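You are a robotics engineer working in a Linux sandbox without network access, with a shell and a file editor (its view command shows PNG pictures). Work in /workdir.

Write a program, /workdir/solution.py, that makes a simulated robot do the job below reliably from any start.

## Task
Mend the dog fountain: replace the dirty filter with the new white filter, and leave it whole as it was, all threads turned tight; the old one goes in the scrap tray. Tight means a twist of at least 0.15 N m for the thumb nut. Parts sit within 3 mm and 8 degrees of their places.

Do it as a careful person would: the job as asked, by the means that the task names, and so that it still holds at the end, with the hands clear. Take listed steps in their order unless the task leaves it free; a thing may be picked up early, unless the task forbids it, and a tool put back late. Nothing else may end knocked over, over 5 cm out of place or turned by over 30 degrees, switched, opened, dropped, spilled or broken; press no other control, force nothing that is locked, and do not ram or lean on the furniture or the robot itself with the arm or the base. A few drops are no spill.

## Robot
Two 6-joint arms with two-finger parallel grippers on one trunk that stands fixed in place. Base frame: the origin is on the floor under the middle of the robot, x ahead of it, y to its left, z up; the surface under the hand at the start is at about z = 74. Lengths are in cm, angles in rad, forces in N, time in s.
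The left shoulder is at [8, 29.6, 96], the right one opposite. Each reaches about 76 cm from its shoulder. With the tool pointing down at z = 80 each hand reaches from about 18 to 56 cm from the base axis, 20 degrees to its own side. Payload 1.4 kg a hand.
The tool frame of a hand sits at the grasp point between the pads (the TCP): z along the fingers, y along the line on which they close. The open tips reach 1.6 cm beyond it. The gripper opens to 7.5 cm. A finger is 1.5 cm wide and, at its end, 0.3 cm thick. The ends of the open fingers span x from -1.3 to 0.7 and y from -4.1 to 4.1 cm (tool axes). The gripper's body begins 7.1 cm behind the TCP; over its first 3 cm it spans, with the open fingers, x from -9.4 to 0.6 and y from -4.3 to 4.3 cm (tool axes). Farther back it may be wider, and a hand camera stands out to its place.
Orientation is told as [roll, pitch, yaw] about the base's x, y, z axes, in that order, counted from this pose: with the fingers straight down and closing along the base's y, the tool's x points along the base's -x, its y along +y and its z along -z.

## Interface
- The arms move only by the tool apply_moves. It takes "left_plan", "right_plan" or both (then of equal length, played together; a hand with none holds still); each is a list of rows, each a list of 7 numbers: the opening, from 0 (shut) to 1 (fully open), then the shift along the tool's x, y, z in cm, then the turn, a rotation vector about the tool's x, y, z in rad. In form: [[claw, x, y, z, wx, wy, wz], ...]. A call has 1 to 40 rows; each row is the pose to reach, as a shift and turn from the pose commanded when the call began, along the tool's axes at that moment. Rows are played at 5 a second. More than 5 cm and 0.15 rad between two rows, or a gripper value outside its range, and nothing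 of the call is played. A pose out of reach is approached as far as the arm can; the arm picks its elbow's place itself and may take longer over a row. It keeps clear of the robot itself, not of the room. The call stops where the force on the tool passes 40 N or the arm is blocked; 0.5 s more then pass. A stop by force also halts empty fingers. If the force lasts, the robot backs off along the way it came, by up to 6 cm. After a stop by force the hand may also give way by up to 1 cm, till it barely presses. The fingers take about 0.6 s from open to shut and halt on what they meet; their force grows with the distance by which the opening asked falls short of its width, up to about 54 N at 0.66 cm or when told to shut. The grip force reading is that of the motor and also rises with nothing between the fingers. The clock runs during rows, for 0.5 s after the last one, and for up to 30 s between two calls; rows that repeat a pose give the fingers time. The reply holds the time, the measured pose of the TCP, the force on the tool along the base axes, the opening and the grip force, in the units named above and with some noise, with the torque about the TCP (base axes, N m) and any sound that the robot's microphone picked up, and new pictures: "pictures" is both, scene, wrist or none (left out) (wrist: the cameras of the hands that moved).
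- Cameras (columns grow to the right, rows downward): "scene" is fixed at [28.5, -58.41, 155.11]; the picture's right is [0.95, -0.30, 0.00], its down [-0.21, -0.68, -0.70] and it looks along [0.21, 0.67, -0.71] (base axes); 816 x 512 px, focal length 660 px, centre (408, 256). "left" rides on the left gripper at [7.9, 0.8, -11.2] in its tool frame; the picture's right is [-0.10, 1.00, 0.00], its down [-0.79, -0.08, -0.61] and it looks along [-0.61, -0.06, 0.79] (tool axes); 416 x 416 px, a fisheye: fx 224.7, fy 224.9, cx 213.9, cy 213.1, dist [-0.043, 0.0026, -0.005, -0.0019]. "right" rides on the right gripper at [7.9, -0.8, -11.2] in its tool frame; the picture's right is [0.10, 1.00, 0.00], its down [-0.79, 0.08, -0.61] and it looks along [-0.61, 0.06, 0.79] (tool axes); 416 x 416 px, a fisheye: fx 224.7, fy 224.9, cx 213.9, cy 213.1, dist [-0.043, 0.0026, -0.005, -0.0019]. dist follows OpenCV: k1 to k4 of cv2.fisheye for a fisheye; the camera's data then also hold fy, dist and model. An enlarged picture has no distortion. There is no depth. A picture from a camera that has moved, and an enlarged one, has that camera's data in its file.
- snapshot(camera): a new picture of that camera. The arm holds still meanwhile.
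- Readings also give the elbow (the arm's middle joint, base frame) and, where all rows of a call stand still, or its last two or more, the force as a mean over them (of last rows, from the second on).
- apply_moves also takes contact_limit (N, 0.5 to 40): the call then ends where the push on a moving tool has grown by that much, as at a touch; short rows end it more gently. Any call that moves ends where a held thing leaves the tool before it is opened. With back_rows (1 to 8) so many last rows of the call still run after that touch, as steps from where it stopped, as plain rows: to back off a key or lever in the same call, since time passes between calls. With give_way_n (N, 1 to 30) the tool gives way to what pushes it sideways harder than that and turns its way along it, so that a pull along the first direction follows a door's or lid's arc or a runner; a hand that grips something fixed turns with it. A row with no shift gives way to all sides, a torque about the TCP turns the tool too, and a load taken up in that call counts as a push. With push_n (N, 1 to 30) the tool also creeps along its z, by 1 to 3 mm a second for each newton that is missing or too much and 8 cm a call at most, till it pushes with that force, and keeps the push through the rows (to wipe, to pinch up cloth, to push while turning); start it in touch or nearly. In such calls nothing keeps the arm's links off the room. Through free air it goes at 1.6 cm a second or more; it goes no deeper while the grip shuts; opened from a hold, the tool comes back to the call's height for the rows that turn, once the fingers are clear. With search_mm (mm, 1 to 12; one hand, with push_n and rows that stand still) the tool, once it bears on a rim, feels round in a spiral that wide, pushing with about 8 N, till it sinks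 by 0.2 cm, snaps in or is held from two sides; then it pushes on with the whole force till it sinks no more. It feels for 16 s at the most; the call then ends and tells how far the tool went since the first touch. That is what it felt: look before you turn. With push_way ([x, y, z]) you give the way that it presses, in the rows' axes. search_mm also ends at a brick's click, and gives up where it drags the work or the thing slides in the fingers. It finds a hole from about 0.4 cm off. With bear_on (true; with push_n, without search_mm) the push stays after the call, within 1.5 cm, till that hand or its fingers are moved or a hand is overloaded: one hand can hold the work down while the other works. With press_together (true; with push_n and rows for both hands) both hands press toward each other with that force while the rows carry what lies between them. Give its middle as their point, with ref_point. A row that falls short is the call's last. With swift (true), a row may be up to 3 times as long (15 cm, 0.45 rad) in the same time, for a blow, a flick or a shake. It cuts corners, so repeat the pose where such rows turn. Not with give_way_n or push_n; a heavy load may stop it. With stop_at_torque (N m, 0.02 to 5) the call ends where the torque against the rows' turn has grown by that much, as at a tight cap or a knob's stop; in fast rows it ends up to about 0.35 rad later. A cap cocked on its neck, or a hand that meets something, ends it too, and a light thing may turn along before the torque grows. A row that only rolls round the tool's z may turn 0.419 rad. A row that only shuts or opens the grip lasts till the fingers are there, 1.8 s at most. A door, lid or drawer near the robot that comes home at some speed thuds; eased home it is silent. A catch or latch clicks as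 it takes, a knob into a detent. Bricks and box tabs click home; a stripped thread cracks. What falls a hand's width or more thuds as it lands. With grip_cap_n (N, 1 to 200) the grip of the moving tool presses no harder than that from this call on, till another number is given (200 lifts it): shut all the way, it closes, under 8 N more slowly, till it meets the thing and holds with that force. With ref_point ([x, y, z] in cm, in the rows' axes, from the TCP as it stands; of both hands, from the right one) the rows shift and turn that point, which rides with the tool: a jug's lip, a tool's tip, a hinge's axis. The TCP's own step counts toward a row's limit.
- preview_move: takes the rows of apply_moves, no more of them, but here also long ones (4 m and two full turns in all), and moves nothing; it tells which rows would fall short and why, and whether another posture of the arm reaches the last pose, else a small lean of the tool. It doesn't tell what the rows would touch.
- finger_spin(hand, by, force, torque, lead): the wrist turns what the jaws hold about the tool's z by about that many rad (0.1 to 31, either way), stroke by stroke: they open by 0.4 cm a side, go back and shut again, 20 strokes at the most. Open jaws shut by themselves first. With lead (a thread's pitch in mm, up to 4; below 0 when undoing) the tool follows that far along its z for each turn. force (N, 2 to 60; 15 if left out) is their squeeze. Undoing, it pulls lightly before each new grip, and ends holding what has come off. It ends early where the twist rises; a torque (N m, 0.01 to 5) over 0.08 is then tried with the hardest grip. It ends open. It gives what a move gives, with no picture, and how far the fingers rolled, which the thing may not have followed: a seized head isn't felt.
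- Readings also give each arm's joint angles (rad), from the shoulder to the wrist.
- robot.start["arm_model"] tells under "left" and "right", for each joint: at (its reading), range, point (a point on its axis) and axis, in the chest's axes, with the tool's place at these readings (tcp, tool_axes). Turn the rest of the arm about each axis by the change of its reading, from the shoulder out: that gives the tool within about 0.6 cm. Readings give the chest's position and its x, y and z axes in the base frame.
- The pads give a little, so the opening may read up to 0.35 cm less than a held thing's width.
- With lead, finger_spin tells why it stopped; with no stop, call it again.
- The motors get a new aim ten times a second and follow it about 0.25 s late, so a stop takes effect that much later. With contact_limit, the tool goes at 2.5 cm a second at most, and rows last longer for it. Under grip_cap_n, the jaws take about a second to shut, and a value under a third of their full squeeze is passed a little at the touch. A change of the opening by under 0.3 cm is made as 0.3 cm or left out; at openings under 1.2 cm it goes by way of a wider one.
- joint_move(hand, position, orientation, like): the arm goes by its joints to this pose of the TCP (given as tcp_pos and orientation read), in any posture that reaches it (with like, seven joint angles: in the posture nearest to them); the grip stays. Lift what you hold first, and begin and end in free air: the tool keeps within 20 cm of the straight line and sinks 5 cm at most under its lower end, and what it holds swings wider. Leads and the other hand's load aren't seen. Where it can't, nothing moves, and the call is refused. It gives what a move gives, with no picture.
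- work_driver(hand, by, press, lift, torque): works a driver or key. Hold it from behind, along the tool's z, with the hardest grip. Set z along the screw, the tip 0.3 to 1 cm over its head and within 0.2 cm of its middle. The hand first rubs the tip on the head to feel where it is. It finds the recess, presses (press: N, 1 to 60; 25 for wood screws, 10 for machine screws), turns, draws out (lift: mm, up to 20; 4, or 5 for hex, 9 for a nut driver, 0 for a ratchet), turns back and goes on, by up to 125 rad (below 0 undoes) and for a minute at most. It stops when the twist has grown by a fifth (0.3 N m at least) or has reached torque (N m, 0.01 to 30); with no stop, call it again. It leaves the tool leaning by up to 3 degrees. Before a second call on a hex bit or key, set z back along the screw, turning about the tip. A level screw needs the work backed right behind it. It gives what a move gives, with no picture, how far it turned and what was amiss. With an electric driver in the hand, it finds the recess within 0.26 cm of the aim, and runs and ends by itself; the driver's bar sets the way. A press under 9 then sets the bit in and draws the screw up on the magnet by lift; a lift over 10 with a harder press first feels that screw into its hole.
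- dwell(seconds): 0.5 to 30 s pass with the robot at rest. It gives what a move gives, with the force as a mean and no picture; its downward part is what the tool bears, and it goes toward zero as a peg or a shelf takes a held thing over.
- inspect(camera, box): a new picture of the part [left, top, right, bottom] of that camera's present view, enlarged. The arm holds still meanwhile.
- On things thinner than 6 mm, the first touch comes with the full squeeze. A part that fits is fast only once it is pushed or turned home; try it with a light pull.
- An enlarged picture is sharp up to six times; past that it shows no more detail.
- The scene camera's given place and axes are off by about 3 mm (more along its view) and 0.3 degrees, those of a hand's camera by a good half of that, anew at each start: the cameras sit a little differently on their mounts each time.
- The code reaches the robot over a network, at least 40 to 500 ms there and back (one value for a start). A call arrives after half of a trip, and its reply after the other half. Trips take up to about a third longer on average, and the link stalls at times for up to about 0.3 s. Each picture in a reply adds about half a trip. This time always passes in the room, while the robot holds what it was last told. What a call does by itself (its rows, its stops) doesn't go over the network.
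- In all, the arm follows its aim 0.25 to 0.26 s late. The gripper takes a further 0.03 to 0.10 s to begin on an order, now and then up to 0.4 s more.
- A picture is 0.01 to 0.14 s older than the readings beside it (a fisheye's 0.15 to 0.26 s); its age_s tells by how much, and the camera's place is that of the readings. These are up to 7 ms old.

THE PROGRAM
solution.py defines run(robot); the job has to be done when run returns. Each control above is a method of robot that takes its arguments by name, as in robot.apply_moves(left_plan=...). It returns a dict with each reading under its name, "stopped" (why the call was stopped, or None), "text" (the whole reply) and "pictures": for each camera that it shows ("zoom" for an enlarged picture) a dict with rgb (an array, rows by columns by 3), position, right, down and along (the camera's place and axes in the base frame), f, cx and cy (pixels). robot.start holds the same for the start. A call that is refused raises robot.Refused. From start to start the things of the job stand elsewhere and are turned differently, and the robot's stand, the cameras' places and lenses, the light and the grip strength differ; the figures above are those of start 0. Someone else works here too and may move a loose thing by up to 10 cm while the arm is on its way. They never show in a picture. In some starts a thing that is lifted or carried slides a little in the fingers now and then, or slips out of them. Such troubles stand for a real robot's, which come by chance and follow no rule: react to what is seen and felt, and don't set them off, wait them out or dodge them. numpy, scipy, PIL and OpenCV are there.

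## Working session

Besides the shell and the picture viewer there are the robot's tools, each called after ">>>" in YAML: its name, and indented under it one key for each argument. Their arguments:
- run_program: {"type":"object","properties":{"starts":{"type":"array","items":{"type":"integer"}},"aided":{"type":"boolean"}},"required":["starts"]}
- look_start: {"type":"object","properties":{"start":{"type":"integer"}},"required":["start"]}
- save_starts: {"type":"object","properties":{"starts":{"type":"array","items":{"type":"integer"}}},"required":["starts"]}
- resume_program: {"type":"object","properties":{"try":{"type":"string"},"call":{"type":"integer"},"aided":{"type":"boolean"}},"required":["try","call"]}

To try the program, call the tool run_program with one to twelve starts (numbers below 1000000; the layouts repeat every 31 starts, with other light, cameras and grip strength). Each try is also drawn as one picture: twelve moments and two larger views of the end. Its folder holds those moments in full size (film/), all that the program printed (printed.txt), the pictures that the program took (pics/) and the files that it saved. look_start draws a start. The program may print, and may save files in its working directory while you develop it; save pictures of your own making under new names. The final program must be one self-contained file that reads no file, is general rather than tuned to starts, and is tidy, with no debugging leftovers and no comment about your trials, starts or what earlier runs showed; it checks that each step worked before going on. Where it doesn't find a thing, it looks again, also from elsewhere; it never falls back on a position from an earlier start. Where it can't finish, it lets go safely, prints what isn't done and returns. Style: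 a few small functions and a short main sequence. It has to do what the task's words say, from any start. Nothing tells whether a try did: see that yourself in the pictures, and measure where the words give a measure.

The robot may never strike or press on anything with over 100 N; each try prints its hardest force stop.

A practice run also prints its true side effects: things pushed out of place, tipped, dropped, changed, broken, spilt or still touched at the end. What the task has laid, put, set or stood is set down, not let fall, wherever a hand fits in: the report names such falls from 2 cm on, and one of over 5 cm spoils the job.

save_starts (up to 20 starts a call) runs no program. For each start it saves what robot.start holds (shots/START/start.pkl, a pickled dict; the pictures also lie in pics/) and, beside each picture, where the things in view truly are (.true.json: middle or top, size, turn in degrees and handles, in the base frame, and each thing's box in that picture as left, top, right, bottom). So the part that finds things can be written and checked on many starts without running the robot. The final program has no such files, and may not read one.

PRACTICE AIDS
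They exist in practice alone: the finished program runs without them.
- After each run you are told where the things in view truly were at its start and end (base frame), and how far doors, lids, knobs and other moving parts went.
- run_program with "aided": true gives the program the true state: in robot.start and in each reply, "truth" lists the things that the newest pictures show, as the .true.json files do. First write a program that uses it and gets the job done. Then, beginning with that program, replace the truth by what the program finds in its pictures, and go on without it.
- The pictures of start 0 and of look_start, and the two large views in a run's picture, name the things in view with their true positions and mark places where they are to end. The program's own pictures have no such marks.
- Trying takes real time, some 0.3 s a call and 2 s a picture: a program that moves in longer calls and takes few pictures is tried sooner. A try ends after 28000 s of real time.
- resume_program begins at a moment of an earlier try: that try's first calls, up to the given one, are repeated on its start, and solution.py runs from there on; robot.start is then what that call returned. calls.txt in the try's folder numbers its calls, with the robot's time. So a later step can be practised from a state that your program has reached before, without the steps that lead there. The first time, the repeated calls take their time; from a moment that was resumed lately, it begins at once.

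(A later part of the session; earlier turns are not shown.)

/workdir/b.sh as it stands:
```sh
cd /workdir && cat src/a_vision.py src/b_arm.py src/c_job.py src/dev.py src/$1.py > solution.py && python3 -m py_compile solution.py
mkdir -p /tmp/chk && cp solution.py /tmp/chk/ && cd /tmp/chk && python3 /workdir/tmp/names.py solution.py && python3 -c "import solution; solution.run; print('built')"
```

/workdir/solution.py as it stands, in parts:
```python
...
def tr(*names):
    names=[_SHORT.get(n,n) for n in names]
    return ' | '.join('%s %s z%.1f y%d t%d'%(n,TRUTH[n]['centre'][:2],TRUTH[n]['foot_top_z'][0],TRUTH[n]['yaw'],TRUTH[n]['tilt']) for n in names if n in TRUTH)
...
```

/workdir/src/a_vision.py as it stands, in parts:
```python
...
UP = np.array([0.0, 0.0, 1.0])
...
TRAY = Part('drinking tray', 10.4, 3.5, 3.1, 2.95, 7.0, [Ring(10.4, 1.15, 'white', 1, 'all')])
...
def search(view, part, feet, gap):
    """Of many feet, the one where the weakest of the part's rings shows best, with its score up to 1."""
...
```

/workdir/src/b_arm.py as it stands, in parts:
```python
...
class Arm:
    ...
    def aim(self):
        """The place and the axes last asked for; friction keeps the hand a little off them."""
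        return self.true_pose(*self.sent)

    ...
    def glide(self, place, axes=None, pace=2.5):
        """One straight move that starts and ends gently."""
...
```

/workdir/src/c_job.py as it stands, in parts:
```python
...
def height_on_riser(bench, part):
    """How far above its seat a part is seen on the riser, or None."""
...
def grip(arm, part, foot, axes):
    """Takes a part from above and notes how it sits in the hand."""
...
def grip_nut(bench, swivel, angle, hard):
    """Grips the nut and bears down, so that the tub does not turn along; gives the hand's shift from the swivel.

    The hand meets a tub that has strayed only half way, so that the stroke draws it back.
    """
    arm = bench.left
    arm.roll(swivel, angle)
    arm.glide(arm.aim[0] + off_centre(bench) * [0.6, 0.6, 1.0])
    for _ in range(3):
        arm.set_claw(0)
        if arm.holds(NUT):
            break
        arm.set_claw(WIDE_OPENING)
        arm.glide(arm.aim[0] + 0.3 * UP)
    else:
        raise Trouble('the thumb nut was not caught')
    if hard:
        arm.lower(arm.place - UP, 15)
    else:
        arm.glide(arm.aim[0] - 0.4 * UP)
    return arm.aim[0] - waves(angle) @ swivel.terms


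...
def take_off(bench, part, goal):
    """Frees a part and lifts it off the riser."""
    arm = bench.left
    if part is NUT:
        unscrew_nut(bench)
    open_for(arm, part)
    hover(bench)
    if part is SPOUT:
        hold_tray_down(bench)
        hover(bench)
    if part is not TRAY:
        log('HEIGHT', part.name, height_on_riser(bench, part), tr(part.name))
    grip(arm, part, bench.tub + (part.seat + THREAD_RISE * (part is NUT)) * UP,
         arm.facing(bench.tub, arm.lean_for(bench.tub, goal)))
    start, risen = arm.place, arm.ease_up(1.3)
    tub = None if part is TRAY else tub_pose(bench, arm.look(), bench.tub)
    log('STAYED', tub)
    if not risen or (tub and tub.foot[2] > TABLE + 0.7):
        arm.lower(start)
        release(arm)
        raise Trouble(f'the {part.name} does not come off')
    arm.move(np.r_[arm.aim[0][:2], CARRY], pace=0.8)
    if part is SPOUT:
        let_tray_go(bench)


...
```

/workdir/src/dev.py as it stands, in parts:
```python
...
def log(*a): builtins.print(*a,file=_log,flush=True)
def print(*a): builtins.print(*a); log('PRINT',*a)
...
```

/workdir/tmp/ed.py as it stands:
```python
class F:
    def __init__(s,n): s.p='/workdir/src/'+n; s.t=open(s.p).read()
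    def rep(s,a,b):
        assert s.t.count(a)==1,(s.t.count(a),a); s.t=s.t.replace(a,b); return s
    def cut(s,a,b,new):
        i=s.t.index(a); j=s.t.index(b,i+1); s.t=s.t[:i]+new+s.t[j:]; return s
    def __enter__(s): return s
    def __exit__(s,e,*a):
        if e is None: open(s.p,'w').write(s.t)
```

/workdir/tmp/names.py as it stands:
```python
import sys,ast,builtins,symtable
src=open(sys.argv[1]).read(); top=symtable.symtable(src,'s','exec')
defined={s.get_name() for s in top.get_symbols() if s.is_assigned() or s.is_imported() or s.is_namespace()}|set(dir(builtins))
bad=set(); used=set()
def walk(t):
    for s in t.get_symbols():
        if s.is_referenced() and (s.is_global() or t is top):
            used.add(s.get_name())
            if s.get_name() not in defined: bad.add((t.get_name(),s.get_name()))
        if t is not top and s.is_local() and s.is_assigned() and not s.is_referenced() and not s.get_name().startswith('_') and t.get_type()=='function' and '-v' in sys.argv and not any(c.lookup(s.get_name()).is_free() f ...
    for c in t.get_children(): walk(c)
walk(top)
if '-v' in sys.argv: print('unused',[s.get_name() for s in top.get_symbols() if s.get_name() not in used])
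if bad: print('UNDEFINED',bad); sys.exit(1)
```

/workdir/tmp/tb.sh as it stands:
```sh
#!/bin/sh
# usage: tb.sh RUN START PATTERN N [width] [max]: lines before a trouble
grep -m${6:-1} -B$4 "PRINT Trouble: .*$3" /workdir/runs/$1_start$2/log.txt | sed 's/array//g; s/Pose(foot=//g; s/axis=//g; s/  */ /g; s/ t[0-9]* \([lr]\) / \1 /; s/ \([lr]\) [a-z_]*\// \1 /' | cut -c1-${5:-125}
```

>>> run_program:
  starts: [79,80,81,82,83,84,86,87,89,90,91,94]
  aided: true

```text
start 79: the program ran to its end; ended at 1575 s after 988 calls; force stops 0; side effects: none; picture: runs/034_start79/film.png
truly, at the start (base frame, cm): fountain tub middle [55.4, 24.4, 80.3], turned -60.0 degrees; white filter middle [44.6, 0.8, 75.5], turned 150.0 degrees; steel drinking tray middle [55.4, 24.4, 82.7], turned -60.0 degrees; fountain spout middle [55.4, 24.4, 86.1], turned -60.0 degrees; scrap top [49.9, -20.2, 74.4], turned -60.0 degrees; china owl middle [53.5, -6.0, 78.6], turned -79.0 degrees; china duck middle [41.5, 51.9, 77.6], turned -86.0 degrees; scrap tray middle [49.9, -20.2, 75.5], turned -60.0 degrees
truly, at the end (base frame, cm): fountain tub middle [54.8, 24.7, 80.3], turned -60.0 degrees; steel drinking tray middle [54.9, 24.7, 82.7], turned -61.0 degrees; fountain spout middle [54.8, 24.7, 86.1], turned -60.0 degrees; dirty filter middle [49.5, -20.6, 75.9], turned -125.0 degrees; scrap top [49.9, -20.2, 74.4], turned -60.0 degrees; china duck middle [41.5, 51.9, 77.6], turned -86.0 degrees; scrap tray middle [49.9, -20.2, 75.5], turned -60.0 degrees
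The fountain is mended.

start 80: the program ran to its end; ended at 1638 s after 980 calls; force stops 0; side effects: none; picture: runs/034_start80/film.png
truly, at the start (base frame, cm): fountain tub middle [56.0, 13.3, 80.3], turned -27.0 degrees; white filter middle [41.6, -5.4, 75.5], turned -81.0 degrees; steel drinking tray middle [56.0, 13.3, 82.7], turned -27.0 degrees; fountain spout middle [56.0, 13.3, 86.1], turned -27.0 degrees; scrap top [47.4, -26.4, 74.4], turned -83.0 degrees; china duck middle [41.5, 46.9, 77.6], turned -86.0 degrees; china owl middle [53.5, -11.0, 78.6], turned -79.0 degrees; scrap tray middle [47.4, -26.4, 75.5], turned -83.0 degrees
truly, at the end (base frame, cm): fountain tub middle [55.4, 13.2, 80.3], turned -29.0 degrees; steel drinking tray middle [55.4, 13.1, 82.7], turned -21.0 degrees; fountain spout middle [55.4, 13.2, 86.1], turned -25.0 degrees; dirty filter middle [47.5, -26.2, 75.9], turned -76.0 degrees; scrap top [47.4, -26.4, 74.4], turned -83.0 degrees; scrap tray middle [47.4, -26.4, 75.5], turned -83.0 degrees; china owl middle [53.5, -11.0, 78.6], turned -79.0 degrees
The fountain is mended.

start 81: the program ran to its end; ended at 1580 s after 941 calls; force stops 0; side effects: none; picture: runs/034_start81/film.png
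truly, at the start (base frame, cm): fountain tub middle [45.8, 20.4, 80.3], turned -92.0 degrees; white filter middle [44.6, 3.8, 75.5], turned -58.0 degrees; steel drinking tray middle [45.8, 20.4, 82.7], turned -92.0 degrees; fountain spout middle [45.8, 20.4, 86.1], turned -92.0 degrees; scrap top [46.7, -20.6, 74.4], turned -107.0 degrees; china owl middle [48.5, -6.0, 78.6], turned -79.0 degrees; scrap tray middle [46.7, -20.6, 75.5], turned -107.0 degrees; china duck middle [36.5, 52.0, 77.6], turned -86.0 degrees
truly, at the end (base frame, cm): fountain tub middle [45.3, 20.6, 80.3], turned -120.0 degrees; steel drinking tray middle [45.4, 20.7, 82.7], turned -89.0 degrees; fountain spout middle [45.3, 20.6, 86.1], turned -92.0 degrees; dirty filter middle [46.8, -21.6, 75.9], turned -161.0 degrees; scrap top [46.8, -20.6, 74.4], turned -107.0 degrees; china duck middle [36.5, 52.0, 77.6], turned -86.0 degrees; scrap tray middle [46.8, -20.6, 75.5], turned -107.0 degrees; china owl middle [48.5, -6.0, 78.6], turned -79.0 degrees
The fountain is mended.

start 82: the program ran to its end; ended at 1509 s after 934 calls; force stops 0; side effects: none; picture: runs/034_start82/film.png
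truly, at the start (base frame, cm): fountain tub middle [41.8, 26.8, 80.3], turned -75.0 degrees; white filter middle [37.8, -1.4, 75.5], turned 78.0 degrees; steel drinking tray middle [41.8, 26.8, 82.7], turned -75.0 degrees; fountain spout middle [41.8, 26.8, 86.1], turned -75.0 degrees; scrap top [60.1, -16.2, 74.4], turned -115.0 degrees; scrap tray middle [60.1, -16.2, 75.5], turned -115.0 degrees; china owl middle [48.5, -1.0, 78.6], turned -79.0 degrees; china duck middle [36.5, 57.0, 77.6], turned -86.0 degrees
truly, at the end (base frame, cm): fountain tub middle [42.1, 26.7, 80.3], turned -76.0 degrees; steel drinking tray middle [42.1, 26.8, 82.7], turned -70.0 degrees; fountain spout middle [42.1, 26.7, 86.1], turned -76.0 degrees; dirty filter middle [59.6, -16.6, 75.9], turned -147.0 degrees; scrap top [60.2, -16.2, 74.4], turned -115.0 degrees; china duck middle [36.5, 57.0, 77.6], turned -86.0 degrees
Trouble: the thumb nut is no longer where it was seen.
The fountain is mended.

start 83: the program ran to its end; ended at 2021 s after 1041 calls; force stops 0; side effects: none; picture: runs/034_start83/film.png
truly, at the start (base frame, cm): fountain tub middle [56.1, 19.4, 80.3], turned -59.0 degrees; white filter middle [45.6, -19.6, 75.5], turned 135.0 degrees; steel drinking tray middle [56.1, 19.4, 82.7], turned -59.0 degrees; fountain spout middle [56.1, 19.4, 86.1], turned -59.0 degrees; scrap top [61.1, -20.4, 74.4], turned -117.0 degrees; china owl middle [53.5, -6.0, 78.6], turned -79.0 degrees; china duck middle [41.5, 51.9, 77.6], turned -86.0 degrees
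truly, at the end (base frame, cm): fountain tub middle [55.4, 19.0, 80.3], turned -60.0 degrees; steel drinking tray middle [55.4, 18.9, 82.7], turned -75.0 degrees; fountain spout middle [55.4, 19.0, 86.1], turned -61.0 degrees; dirty filter middle [60.9, -21.4, 75.9], turned -98.0 degrees; scrap top [61.1, -20.4, 74.4], turned -117.0 degrees; china duck middle [41.5, 51.9, 77.6], turned -86.0 degrees
The fountain is mended.

start 84: the program ran to its end; ended at 1657 s after 1032 calls; force stops 0; side effects: none; picture: runs/034_start84/film.png
truly, at the start (base frame, cm): fountain tub middle [51.3, 30.3, 80.3], turned -108.0 degrees; white filter middle [56.9, 12.7, 75.5], turned -58.0 degrees; steel drinking tray middle [51.3, 30.3, 82.7], turned -108.0 degrees; fountain spout middle [51.3, 30.3, 86.1], turned -108.0 degrees; scrap top [43.3, -9.0, 74.4], turned -96.0 degrees; scrap tray middle [43.3, -9.0, 75.5], turned -96.0 degrees; china owl middle [48.5, 4.0, 78.6], turned -79.0 degrees; china duck middle [36.5, 61.9, 77.6], turned -86.0 degrees
truly, at the end (base frame, cm): fountain tub middle [50.6, 30.3, 80.3], turned -106.0 degrees; steel drinking tray middle [50.7, 30.3, 82.7], turned -110.0 degrees; fountain spout middle [50.6, 30.3, 86.1], turned -107.0 degrees; dirty filter middle [43.1, -8.8, 75.9], turned 172.0 degrees; scrap top [43.3, -9.0, 74.4], turned -96.0 degrees; china duck middle [36.5, 61.9, 77.6], turned -86.0 degrees; scrap tray middle [43.3, -9.0, 75.5], turned -96.0 degrees; china owl middle [48.5, 4.0, 78.6], turned -79.0 degrees
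Trouble: the thumb nut is no longer where it was seen.
The fountain is mended.

start 86: the program ran to its end; ended at 1709 s after 1031 calls; force stops 0; side effects: none; picture: runs/034_start86/film.png
truly, at the start (base frame, cm): fountain tub middle [52.7, 31.1, 80.3], turned -66.0 degrees; white filter middle [39.6, 6.7, 75.5], turned 42.0 degrees; steel drinking tray middle [52.7, 31.1, 82.7], turned -66.0 degrees; fountain spout middle [52.7, 31.1, 86.1], turned -66.0 degrees; scrap top [51.9, -7.4, 74.4], turned -83.0 degrees; scrap tray middle [51.9, -7.4, 75.5], turned -83.0 degrees; china owl middle [53.5, 9.0, 78.6], turned -79.0 degrees
truly, at the end (base frame, cm): fountain tub middle [52.3, 31.6, 80.3], turned -72.0 degrees; steel drinking tray middle [52.4, 31.6, 82.7], turned -71.0 degrees; fountain spout middle [52.3, 31.6, 86.1], turned -66.0 degrees; dirty filter middle [51.8, -7.8, 75.9], turned -107.0 degrees; scrap top [51.9, -7.4, 74.4], turned -83.0 degrees; china owl middle [53.5, 9.0, 78.6], turned -79.0 degrees
Trouble: the white filter is no longer where it was seen.
The fountain is mended.

start 87: the program ran to its end; ended at 1650 s after 988 calls; force stops 0; side effects: none; picture: runs/034_start87/film.png
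truly, at the start (base frame, cm): fountain tub middle [50.3, 23.7, 80.3], turned -69.0 degrees; white filter middle [46.5, 6.4, 75.5], turned -92.0 degrees; steel drinking tray middle [50.3, 23.7, 82.7], turned -69.0 degrees; fountain spout middle [50.3, 23.7, 86.1], turned -69.0 degrees; scrap top [49.5, -17.0, 74.4], turned -74.0 degrees; china owl middle [53.5, -1.0, 78.6], turned -79.0 degrees; scrap tray middle [49.5, -17.0, 75.5], turned -74.0 degrees; china duck middle [41.5, 56.9, 77.6], turned -86.0 degrees
truly, at the end (base frame, cm): fountain tub middle [50.0, 24.5, 80.3], turned -73.0 degrees; steel drinking tray middle [50.1, 24.5, 82.7], turned -71.0 degrees; fountain spout middle [50.0, 24.5, 86.1], turned -70.0 degrees; dirty filter middle [49.4, -17.4, 75.9], turned -133.0 degrees; scrap top [49.5, -17.0, 74.4], turned -74.0 degrees; scrap tray middle [49.5, -17.0, 75.5], turned -74.0 degrees
The fountain is mended.

start 89: the program ran to its end; ended at 1572 s after 992 calls; force stops 0; side effects: none; picture: runs/034_start89/film.png
truly, at the start (base frame, cm): fountain tub middle [52.2, 20.1, 80.3], turned -119.0 degrees; white filter middle [47.0, 1.6, 75.5], turned 163.0 degrees; steel drinking tray middle [52.2, 20.1, 82.7], turned -119.0 degrees; fountain spout middle [52.2, 20.1, 86.1], turned -119.0 degrees; scrap top [62.6, -16.5, 74.4], turned -59.0 degrees; china owl middle [48.5, -6.0, 78.6], turned -79.0 degrees; china duck middle [36.5, 51.9, 77.6], turned -86.0 degrees
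truly, at the end (base frame, cm): fountain tub middle [51.3, 20.7, 80.3], turned -121.0 degrees; steel drinking tray middle [51.4, 20.6, 82.7], turned -123.0 degrees; fountain spout middle [51.3, 20.7, 86.1], turned -119.0 degrees; dirty filter middle [62.0, -16.6, 75.9], turned 170.0 degrees; scrap top [62.6, -16.5, 74.4], turned -59.0 degrees; china owl middle [48.5, -6.0, 78.6], turned -79.0 degrees
The fountain is mended.

start 90: the program ran to its end; ended at 1774 s after 1000 calls; force stops 0; side effects: none; picture: runs/034_start90/film.png
truly, at the start (base frame, cm): fountain tub middle [52.6, 28.9, 80.3], turned -95.0 degrees; white filter middle [35.1, -2.4, 75.5], turned 100.0 degrees; steel drinking tray middle [52.6, 28.9, 82.7], turned -95.0 degrees; fountain spout middle [52.6, 28.9, 86.1], turned -95.0 degrees; scrap top [50.4, -13.1, 74.4], turned -96.0 degrees; scrap tray middle [50.4, -13.1, 75.5], turned -96.0 degrees; china owl middle [48.5, 4.0, 78.6], turned -79.0 degrees; china duck middle [36.5, 62.0, 77.6], turned -86.0 degrees
truly, at the end (base frame, cm): fountain tub middle [51.8, 29.2, 80.3], turned -92.0 degrees; steel drinking tray middle [51.9, 29.3, 82.7], turned -94.0 degrees; fountain spout middle [51.8, 29.2, 86.1], turned -93.0 degrees; dirty filter middle [50.0, -13.4, 75.9], turned -171.0 degrees; scrap top [50.4, -13.1, 74.4], turned -96.0 degrees; china duck middle [36.5, 62.0, 77.6], turned -86.0 degrees; scrap tray middle [50.4, -13.1, 75.5], turned -96.0 degrees; china owl middle [48.5, 4.0, 78.6], turned -79.0 degrees
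The fountain is mended.

start 91: the program ran to its end; ended at 1909 s after 1145 calls; force stops 0; side effects: none; picture: runs/034_start91/film.png
truly, at the start (base frame, cm): fountain tub middle [53.5, 37.0, 80.3], turned -33.0 degrees; white filter middle [35.7, 21.8, 75.5], turned 0.0 degrees; steel drinking tray middle [53.5, 37.0, 82.7], turned -33.0 degrees; fountain spout middle [53.5, 37.0, 86.1], turned -33.0 degrees; scrap top [40.6, -10.5, 74.4], turned -83.0 degrees; scrap tray middle [40.6, -10.5, 75.5], turned -83.0 degrees; china duck middle [36.5, 62.0, 77.6], turned -86.0 degrees; china owl middle [48.5, 4.0, 78.6], turned -79.0 degrees
truly, at the end (base frame, cm): fountain tub middle [52.9, 37.4, 80.3], turned -77.0 degrees; steel drinking tray middle [53.0, 37.4, 82.7], turned -30.0 degrees; fountain spout middle [52.9, 37.4, 86.1], turned -17.0 degrees; dirty filter middle [40.0, -10.7, 75.9], turned -106.0 degrees; scrap top [40.6, -10.5, 74.4], turned -83.0 degrees; china duck middle [36.5, 62.0, 77.6], turned -86.0 degrees; scrap tray middle [40.6, -10.5, 75.5], turned -83.0 degrees; china owl middle [48.5, 4.0, 78.6], turned -79.0 degrees
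Trouble: the fountain is no longer where it was seen.
The fountain is mended.

start 94: the program ran to its end; ended at 1810 s after 994 calls; force stops 0; side effects: none; picture: runs/034_start94/film.png
truly, at the start (base frame, cm): fountain tub middle [52.5, 17.8, 80.3], turned -134.0 degrees; white filter middle [45.5, -5.3, 75.5], turned -163.0 degrees; steel drinking tray middle [52.5, 17.8, 82.7], turned -134.0 degrees; fountain spout middle [52.5, 17.8, 86.1], turned -134.0 degrees; scrap top [65.8, -8.5, 74.4], turned -62.0 degrees; china owl middle [53.5, -6.0, 78.6], turned -79.0 degrees; china duck middle [41.5, 51.9, 77.6], turned -86.0 degrees
truly, at the end (base frame, cm): fountain tub middle [52.1, 17.4, 80.3], turned -126.0 degrees; steel drinking tray middle [52.1, 17.4, 82.7], turned -123.0 degrees; fountain spout middle [52.1, 17.4, 86.1], turned -131.0 degrees; dirty filter middle [66.3, -8.7, 75.9], turned -166.0 degrees; scrap top [65.8, -8.5, 74.4], turned -62.0 degrees; china duck middle [41.5, 51.9, 77.6], turned -86.0 degrees
The fountain is mended.
```

```bash
cd /workdir; for r in 034_start81 034_start91 032_start42 034_start94; do echo "== $r"; awk '/^  #/{w=$4} /^OFF/{match($0,/tub \[[^]]*\] z[0-9.]* y-?[0-9]*/); t=substr($0,RSTART,RLENGTH); sub(/.* y/,"",t); match($0,/nut \[[^]]*\] z[0-9.]*/); n=substr($0,RSTART,RLENGTH); sub(/.* z/,"",n); split($0,a,/[][]/); printf "%s(%s) ",t,n} /^PRINT|^PUT thumb/{printf "\n%s\n",substr($0,1,60)}' runs/$r/log.txt; done
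```

```text
== 034_start81
-92(80.6) -92(80.6) -92(80.6) -92(80.6) -91(80.7) -91(80.8) -91(80.9) -91(81.0) -90(81.2) -90(81.3) -90(81.4) -90(81.5) -89(81.6) -90(81.7) -90(81.8) -90(81.8) -90(81.8) 
PUT thumb nut [30.5 45.  74. ] 0.0
-90(81.8) -90(81.8) -90(81.8) -90(81.8) -91(81.7) -94(81.6) -98(81.5) -113(81.4) -112(81.3) -113(81.2) -113(81.1) -110(80.9) -109(80.8) -114(80.7) -114(80.6) -116(80.6) 
PRINT The fountain is mended.
== 034_start91
-33(80.6) -33(80.6) -33(80.6) -33(80.6) -35(80.7) -34(80.8) -34(80.9) -34(81.0) -34(81.2) -34(81.3) -32(81.4) -32(81.5) -32(81.6) -32(81.7) -32(81.8) -32(81.8) -32(81.8) 
PUT thumb nut [34. 53. 74.] 0.0
-32(81.8) -32(81.8) -32(81.8) -32(81.8) -33(81.7) -35(81.6) -41(81.5) -42(81.4) -46(81.3) -49(81.1) 
PRINT Trouble: the fountain is no longer where it was seen.
-72(81.1) -72(81.1) -72(81.1) -72(81.1) -74(81.0) -76(80.8) -77(80.7) -78(80.6) -78(80.6) 
PRINT The fountain is mended.
== 032_start42
-119(80.6) -119(80.6) -119(80.6) -119(80.6) -120(80.7) -120(80.8) -120(80.9) -120(81.0) -120(81.1) -120(81.3) -120(81.4) -120(81.5) -120(81.6) -120(81.7) -120(81.8) -120(81.8) -120(81.8) 
PUT thumb nut [35.5  7.5 74. ] 0.0
-120(81.8) -120(81.8) -120(81.8) -120(81.8) -120(81.7) -120(81.6) -119(81.5) -120(81.4) -120(81.2) -120(81.1) -125(81.0) -128(80.9) -129(80.8) -129(80.7) -132(80.6) -133(80.6) 
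PRINT The fountain is mended.
== 034_start94
-130(80.6) -130(80.6) -130(80.6) -130(80.6) -131(80.7) -131(80.8) -131(80.9) -131(81.0) -131(81.1) -131(81.3) -131(81.4) -130(81.5) -129(81.6) -128(81.7) -128(81.8) -128(81.8) -128(81.8) 
PUT thumb nut [ 36.5 -12.   74. ] 0.0
-128(81.8) -128(81.8) -128(81.8) -128(81.8) -128(81.7) -128(81.6) -128(81.5) -128(81.4) -128(81.3) -128(81.1) -128(81.0) -128(80.9) -128(80.8) -128(80.7) -126(80.6) 
PRINT The fountain is mended.
```

```bash
cd /workdir && tmp/tb.sh 034 91 'no longer' 22 160
```

```text
 #838 l grip_nut/set_claw [47.44 29.15 82.16] [ 0.4 -0.2 99.6] F [ 5.7 0.7 -0.4] Tz -0.06 w 3.43 
 #839 l tighten_nut/grip_nut [47.42 29.21 82.08] [ 0.4 -0.2 99.6] F [3.8 1.1 2.5] Tz -0.04 w 3.43 
 #840 l tighten_nut/roll [47.68 27.99 81.96] [ -0.2 -1.7 -99.6] F [-0.4 -1.9 1.9] Tz 0.05 w 3.42 
 #841 l tighten_nut/ungrip_nut [47.76 28.08 82.07] [ -0.2 -1.6 -100.2] F [-2.6 0.3 -0.5] Tz 0.03 w 3.42 
 #842 l ungrip_nut/set_claw [47.78 28.38 82.14] [ -0.2 -0.6 -100.5] F [ 1.9 -0.4 -1.5] Tz 0.01 w 6.52 
 #843 l grip_nut/roll [47.76 29.42 82.05] [ 0.5 -0.1 99. ] F [ 5.8 0.1 -0.9] Tz -0.03 w 6.52 
OFF [-0.41 -0.44 0.09] [-0.43 -0.31] tub [47.5, 28.8] z74.0 y-46 t0 | nut [47.5, 28.8] z81.3 y-5 t0
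 #846 l tighten_nut/grip_nut [47.56 29.18 82.1 ] [ 0.4 -0.2 99.3] F [ 5.1 0.5 -0.2] Tz -0.02 w 6.52 
 #847 l grip_nut/set_claw [47.39 29.19 82.16] [ 0.6 -0.2 99.3] F [-1. 0.2 -0.1] Tz 0.03 w 3.25 
 #848 l tighten_nut/grip_nut [47.37 29.29 82.1 ] [ 0.7 -0.2 99.5] F [1.2 1.3 3.1] Tz -0.01 w 3.23 
 #849 l tighten_nut/roll [47.63 27.81 82.02] [ 0.1 -1.8 -99.9] F [ 3. -2.8 3.6] Tz 0.06 w 3.19 
 #850 l tighten_nut/ungrip_nut [47.66 27.88 82.08] [ 0.1 -1.9 -100.1] F [ 0.6 -3. -0.9] Tz 0.07 w 3.19 
 #851 l ungrip_nut/set_claw [47.75 28.35 82.17] [ 0. -0.5 -100.4] F [-1.2 -0.1 -1.1] Tz 0.04 w 6.49 
 #852 l grip_nut/roll [47.79 29.39 82.12] [ 0.4 -0.1 98.9] F [ 5.6 0.2 -1.9] Tz -0.04 w 6.49 
OFF [-0.5 -0.59 0.01] [-0.42 -0.54] tub [47.4, 28.7] z74.0 y-49 t0 | nut [47.4, 28.7] z81.1 y151 t0
 #855 l tighten_nut/grip_nut [47.47 29.14 82.19] [ 0.3 -0.2 99.1] F [ 4.1 1.1 -1.3] Tz -0.02 w 6.49 
 #856 l grip_nut/set_claw [47.34 29.19 82.18] [ 0.7 -0. 99.3] F [4. 0.8 0.2] Tz 0.0 w 3.42 
 #857 l tighten_nut/grip_nut [47.3 29.15 82.1 ] [ 0.6 0. 99.3] F [3.6 1.3 6.3] Tz -0.02 w 3.41 
 #858 l tighten_nut/roll [46.17 28.7 82.1 ] [ -3.3 0.5 -98. ] F [-1.9 -0.5 8.3] Tz 0.11 w 3.42 
 #859 l tighten_nut/ungrip_nut [46.23 28.78 82.24] [ -3.3 0.4 -98.8] F [-7.4 0.3 1.2] Tz 0.1 w 3.41 
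 #860 l ungrip_nut/set_claw [47.4 28.49 82.26] [ -0.8 -0.1 -100.1] F [-4.7 0.5 -0.5] Tz 0.07 w 6.52 
 #861 l grip_nut/roll [47.33 29.48 82.05] [ 1.3 -0.4 98.4] F [ 4.3 1.6 -1.3] Tz -0.07 w 6.53 
PRINT Trouble: the fountain is no longer where it was seen.
```

```bash
cd /workdir && cat > tmp/strokes.py <<'E'
import sys,glob,re,numpy as np
np.set_printoptions(precision=2,suppress=True,linewidth=200)
def vec(s): return np.array([float(x) for x in s.split()])
def strokes(d):
    out=[]; cur=None; yaw=None
    for l in open(d+'/log.txt'):
        m=re.match(r'\s+#(\d+) t\d+ l (\S+) \[(.*?)\] \[(.*?)\] F \[(.*?)\] Tz (\S+) w (\S+)(.*)',l)
        if l.startswith('OFF'):
            t=re.search(r'tub \[(.*?), (.*?)\] z\S+ y(\S+)',l); 
            if not t: continue
            now=np.array([float(t.group(i)) for i in (1,2,3)])
            if cur and 'end' in cur: cur['d']=now-cur['tub']; cur['d'][2]=(cur['d'][2]+180)%360-180; out.append(cur)
            cur={'tub':now,'off':vec(re.search(r'\[(.*?)\]',l).group(1))}
        elif m and cur is not None:
            w=m.group(2); rec=dict(n=int(m.group(1)),p=vec(m.group(3)),e=vec(m.group(4)),F=vec(m.group(5)),T=float(m.group(6)),w=float(m.group(7)),stop=m.group(8).strip())
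            if w.endswith('grip_nut/set_claw'): cur['shut']=rec if rec['w']<4 else cur.get('shut')
            elif w.endswith(('tighten_nut/roll','unscrew_nut/roll')): cur['end']=rec; cur['kind']=w.split('/')[-2][:5]
            elif 'end' not in cur: cur['bear']=rec
            elif 'leave_nut' in w: cur=None
    return out
if __name__=='__main__':
    for d in sorted(sum((glob.glob('/workdir/runs/%s_*'%r) for r in sys.argv[1:]),[])):
        S=strokes(d); o=[]
        for k in ('unscr','tight'):
            s=[x for x in S if x['kind']==k]
            if not s: continue
            f=lambda g:np.array([g(x) for x in s])
            o.append('%s n%2d Fb %4.1f Fe %4.1f(min %4.1f) tilt %.1f yaw %4.0f max %3.0f mv %.2f'%(k,len(s),np.median(f(lambda x:x['bear']['F'][2])),np.median(f(lambda x:x['end']['F'][2])),f(lambda x:x['end']['F'][2]).min(),np.median(f(lambda x:np.hypot(*(x['end']['e']-x['bear']['e'])[:2]))),f(lambda x:x['d'][2]).sum(),abs(f(lambda x:x['d'][2])).max(),f(lambda x:np.hypot(*x['d'][:2])).max()))
        print(d[14:].replace('_start',' ').ljust(7),' | '.join(o))
E
python3 tmp/strokes.py 032 034
```

```text
032 31  unscr n13 Fb  4.3 Fe  7.7(min  3.6) tilt 0.6 yaw    0 max   1 mv 0.22 | tight n11 Fb  4.5 Fe  2.2(min  0.3) tilt 0.5 yaw    0 max   0 mv 0.10
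032 33  unscr n13 Fb  5.3 Fe  7.4(min  5.9) tilt 0.8 yaw   -1 max   1 mv 0.14 | tight n11 Fb  5.0 Fe  4.3(min -0.2) tilt 0.9 yaw    0 max   2 mv 0.40
032 39  
032 41  unscr n13 Fb  4.8 Fe  5.9(min  4.6) tilt 0.6 yaw   -1 max   1 mv 0.22 | tight n11 Fb  5.7 Fe  2.7(min  0.6) tilt 0.8 yaw    0 max   1 mv 0.20
032 42  unscr n13 Fb  5.4 Fe  6.6(min  4.2) tilt 0.3 yaw   -1 max   1 mv 0.22 | tight n12 Fb  2.8 Fe  2.7(min  1.1) tilt 1.1 yaw  -13 max   5 mv 0.28
032 44  unscr n13 Fb  4.7 Fe  5.6(min  0.8) tilt 0.7 yaw    2 max   2 mv 0.14 | tight n11 Fb  4.5 Fe  6.8(min  0.0) tilt 0.8 yaw   -1 max   1 mv 0.20
032 47  unscr n13 Fb  3.3 Fe  5.8(min  4.1) tilt 1.1 yaw    0 max   1 mv 0.14 | tight n11 Fb  7.0 Fe  5.0(min -0.2) tilt 0.5 yaw    0 max   1 mv 0.22
032 54  unscr n13 Fb  3.7 Fe  4.7(min  3.3) tilt 0.8 yaw    0 max   1 mv 0.10 | tight n11 Fb  4.5 Fe  2.9(min -0.5) tilt 1.1 yaw    0 max   1 mv 0.22
032 56  unscr n13 Fb  8.1 Fe  8.3(min  3.8) tilt 0.4 yaw   -1 max   2 mv 0.10 | tight n11 Fb  4.7 Fe  2.1(min -0.2) tilt 0.9 yaw    0 max   1 mv 0.14
032 57  unscr n13 Fb  3.9 Fe  6.3(min  3.2) tilt 0.9 yaw    0 max   0 mv 0.14 | tight n11 Fb  5.6 Fe  4.3(min -0.7) tilt 0.9 yaw    0 max   0 mv 0.10
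032 59  unscr n13 Fb  4.7 Fe  5.7(min  4.5) tilt 1.1 yaw    3 max   1 mv 0.10 | tight n11 Fb  4.3 Fe  3.0(min -0.3) tilt 1.1 yaw   -1 max   1 mv 0.14
032 61  unscr n13 Fb  5.6 Fe  4.8(min  1.6) tilt 0.6 yaw    1 max   2 mv 0.20 | tight n11 Fb  5.6 Fe  4.8(min -0.7) tilt 0.8 yaw   -2 max   1 mv 0.14
034 79  unscr n13 Fb  4.8 Fe  6.5(min  2.5) tilt 0.6 yaw    2 max   2 mv 0.20 | tight n11 Fb  6.8 Fe  3.8(min  0.1) tilt 0.7 yaw   -2 max   1 mv 0.14
034 80  unscr n13 Fb  2.8 Fe  6.0(min  3.3) tilt 0.8 yaw    0 max   0 mv 0.10 | tight n11 Fb  3.1 Fe  0.2(min -0.9) tilt 0.8 yaw   -8 max   3 mv 0.22
034 81  unscr n13 Fb  4.5 Fe  4.8(min  2.4) tilt 0.6 yaw    2 max   1 mv 0.10 | tight n12 Fb  3.6 Fe  2.0(min  0.7) tilt 2.2 yaw  -26 max  15 mv 1.49
034 82  unscr n13 Fb  8.6 Fe  7.7(min  4.4) tilt 1.0 yaw    0 max   0 mv 0.22 | tight n11 Fb  4.5 Fe  3.0(min  0.6) tilt 0.9 yaw    1 max   1 mv 0.10
034 83  unscr n13 Fb  5.5 Fe  6.3(min  4.2) tilt 0.9 yaw    1 max   1 mv 0.14 | tight n11 Fb  4.2 Fe  3.2(min  0.7) tilt 0.9 yaw   -1 max   1 mv 0.14
034 84  unscr n13 Fb  3.8 Fe  3.9(min  1.7) tilt 1.1 yaw    3 max   1 mv 0.10 | tight n11 Fb  2.5 Fe  2.7(min -0.2) tilt 0.8 yaw    0 max   1 mv 0.14
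034 86  unscr n13 Fb  6.0 Fe  5.0(min  2.0) tilt 0.9 yaw    4 max   2 mv 0.22 | tight n11 Fb  4.1 Fe  2.7(min -0.9) tilt 1.3 yaw   -4 max   3 mv 0.45
034 87  unscr n13 Fb  5.1 Fe  7.2(min  2.4) tilt 0.6 yaw    0 max   1 mv 0.14 | tight n11 Fb  5.2 Fe  3.4(min  0.1) tilt 0.8 yaw   -1 max   1 mv 0.14
034 89  unscr n13 Fb  6.1 Fe  9.0(min  5.8) tilt 0.9 yaw   -1 max   1 mv 0.14 | tight n11 Fb  4.5 Fe  2.3(min -1.3) tilt 0.8 yaw    0 max   1 mv 0.14
034 90  unscr n13 Fb  4.9 Fe  4.7(min  1.6) tilt 1.0 yaw    1 max   1 mv 0.20 | tight n11 Fb  6.6 Fe  4.9(min -0.3) tilt 1.1 yaw    1 max   1 mv 0.14
034 91  unscr n13 Fb  6.6 Fe  9.1(min  6.2) tilt 0.7 yaw    1 max   2 mv 0.28 | tight n12 Fb  3.5 Fe  1.6(min  0.7) tilt 1.0 yaw  -46 max  23 mv 1.97
034 94  unscr n13 Fb  4.1 Fe  6.2(min  3.2) tilt 0.5 yaw    2 max   1 mv 0.36 | tight n11 Fb  4.2 Fe  3.2(min -0.1) tilt 0.5 yaw    2 max   2 mv 0.10
```

```bash
cd /workdir && cat > tmp/e2.py <<'E'
from ed import F
with F('c_job.py') as f:
    f.rep("arm.glide(arm.aim[0] - 0.4 * UP)","arm.glide(arm.aim[0] - 0.65 * UP)")
    f.rep('''    if part is not TRAY:
        log('HEIGHT', part.name, height_on_riser(bench, part), tr(part.name))
    grip(arm, part, bench.tub''','''    grip(arm, part, bench.tub''')
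E
PYTHONPATH=tmp:$PYTHONPATH python3 tmp/e2.py; cat b.sh; cat > fin.sh <<'E'
#!/bin/sh
cd /workdir
cat src/a_vision.py src/b_arm.py src/c_job.py | grep -vE '^ *(log|dev_look)\(' > solution.py
python3 -m py_compile solution.py && python3 tmp/names.py solution.py -v
grep -nE 'TRUTH|\btr\(|\blog\(' solution.py | grep -v 'np\.log'
awk 'length>120{print FILENAME": "FNR": "length}' solution.py
wc -l solution.py
E
sh fin.sh
```

```text
cd /workdir && cat src/a_vision.py src/b_arm.py src/c_job.py src/dev.py src/$1.py > solution.py && python3 -m py_compile solution.py
mkdir -p /tmp/chk && cp solution.py /tmp/chk/ && cd /tmp/chk && python3 /workdir/tmp/names.py solution.py && python3 -c "import solution; solution.run; print('built')"
unused local headroom back
unused local search_table free
unused ['partial', 'fit', 'run']
solution.py: 34: 121
1287 solution.py
```

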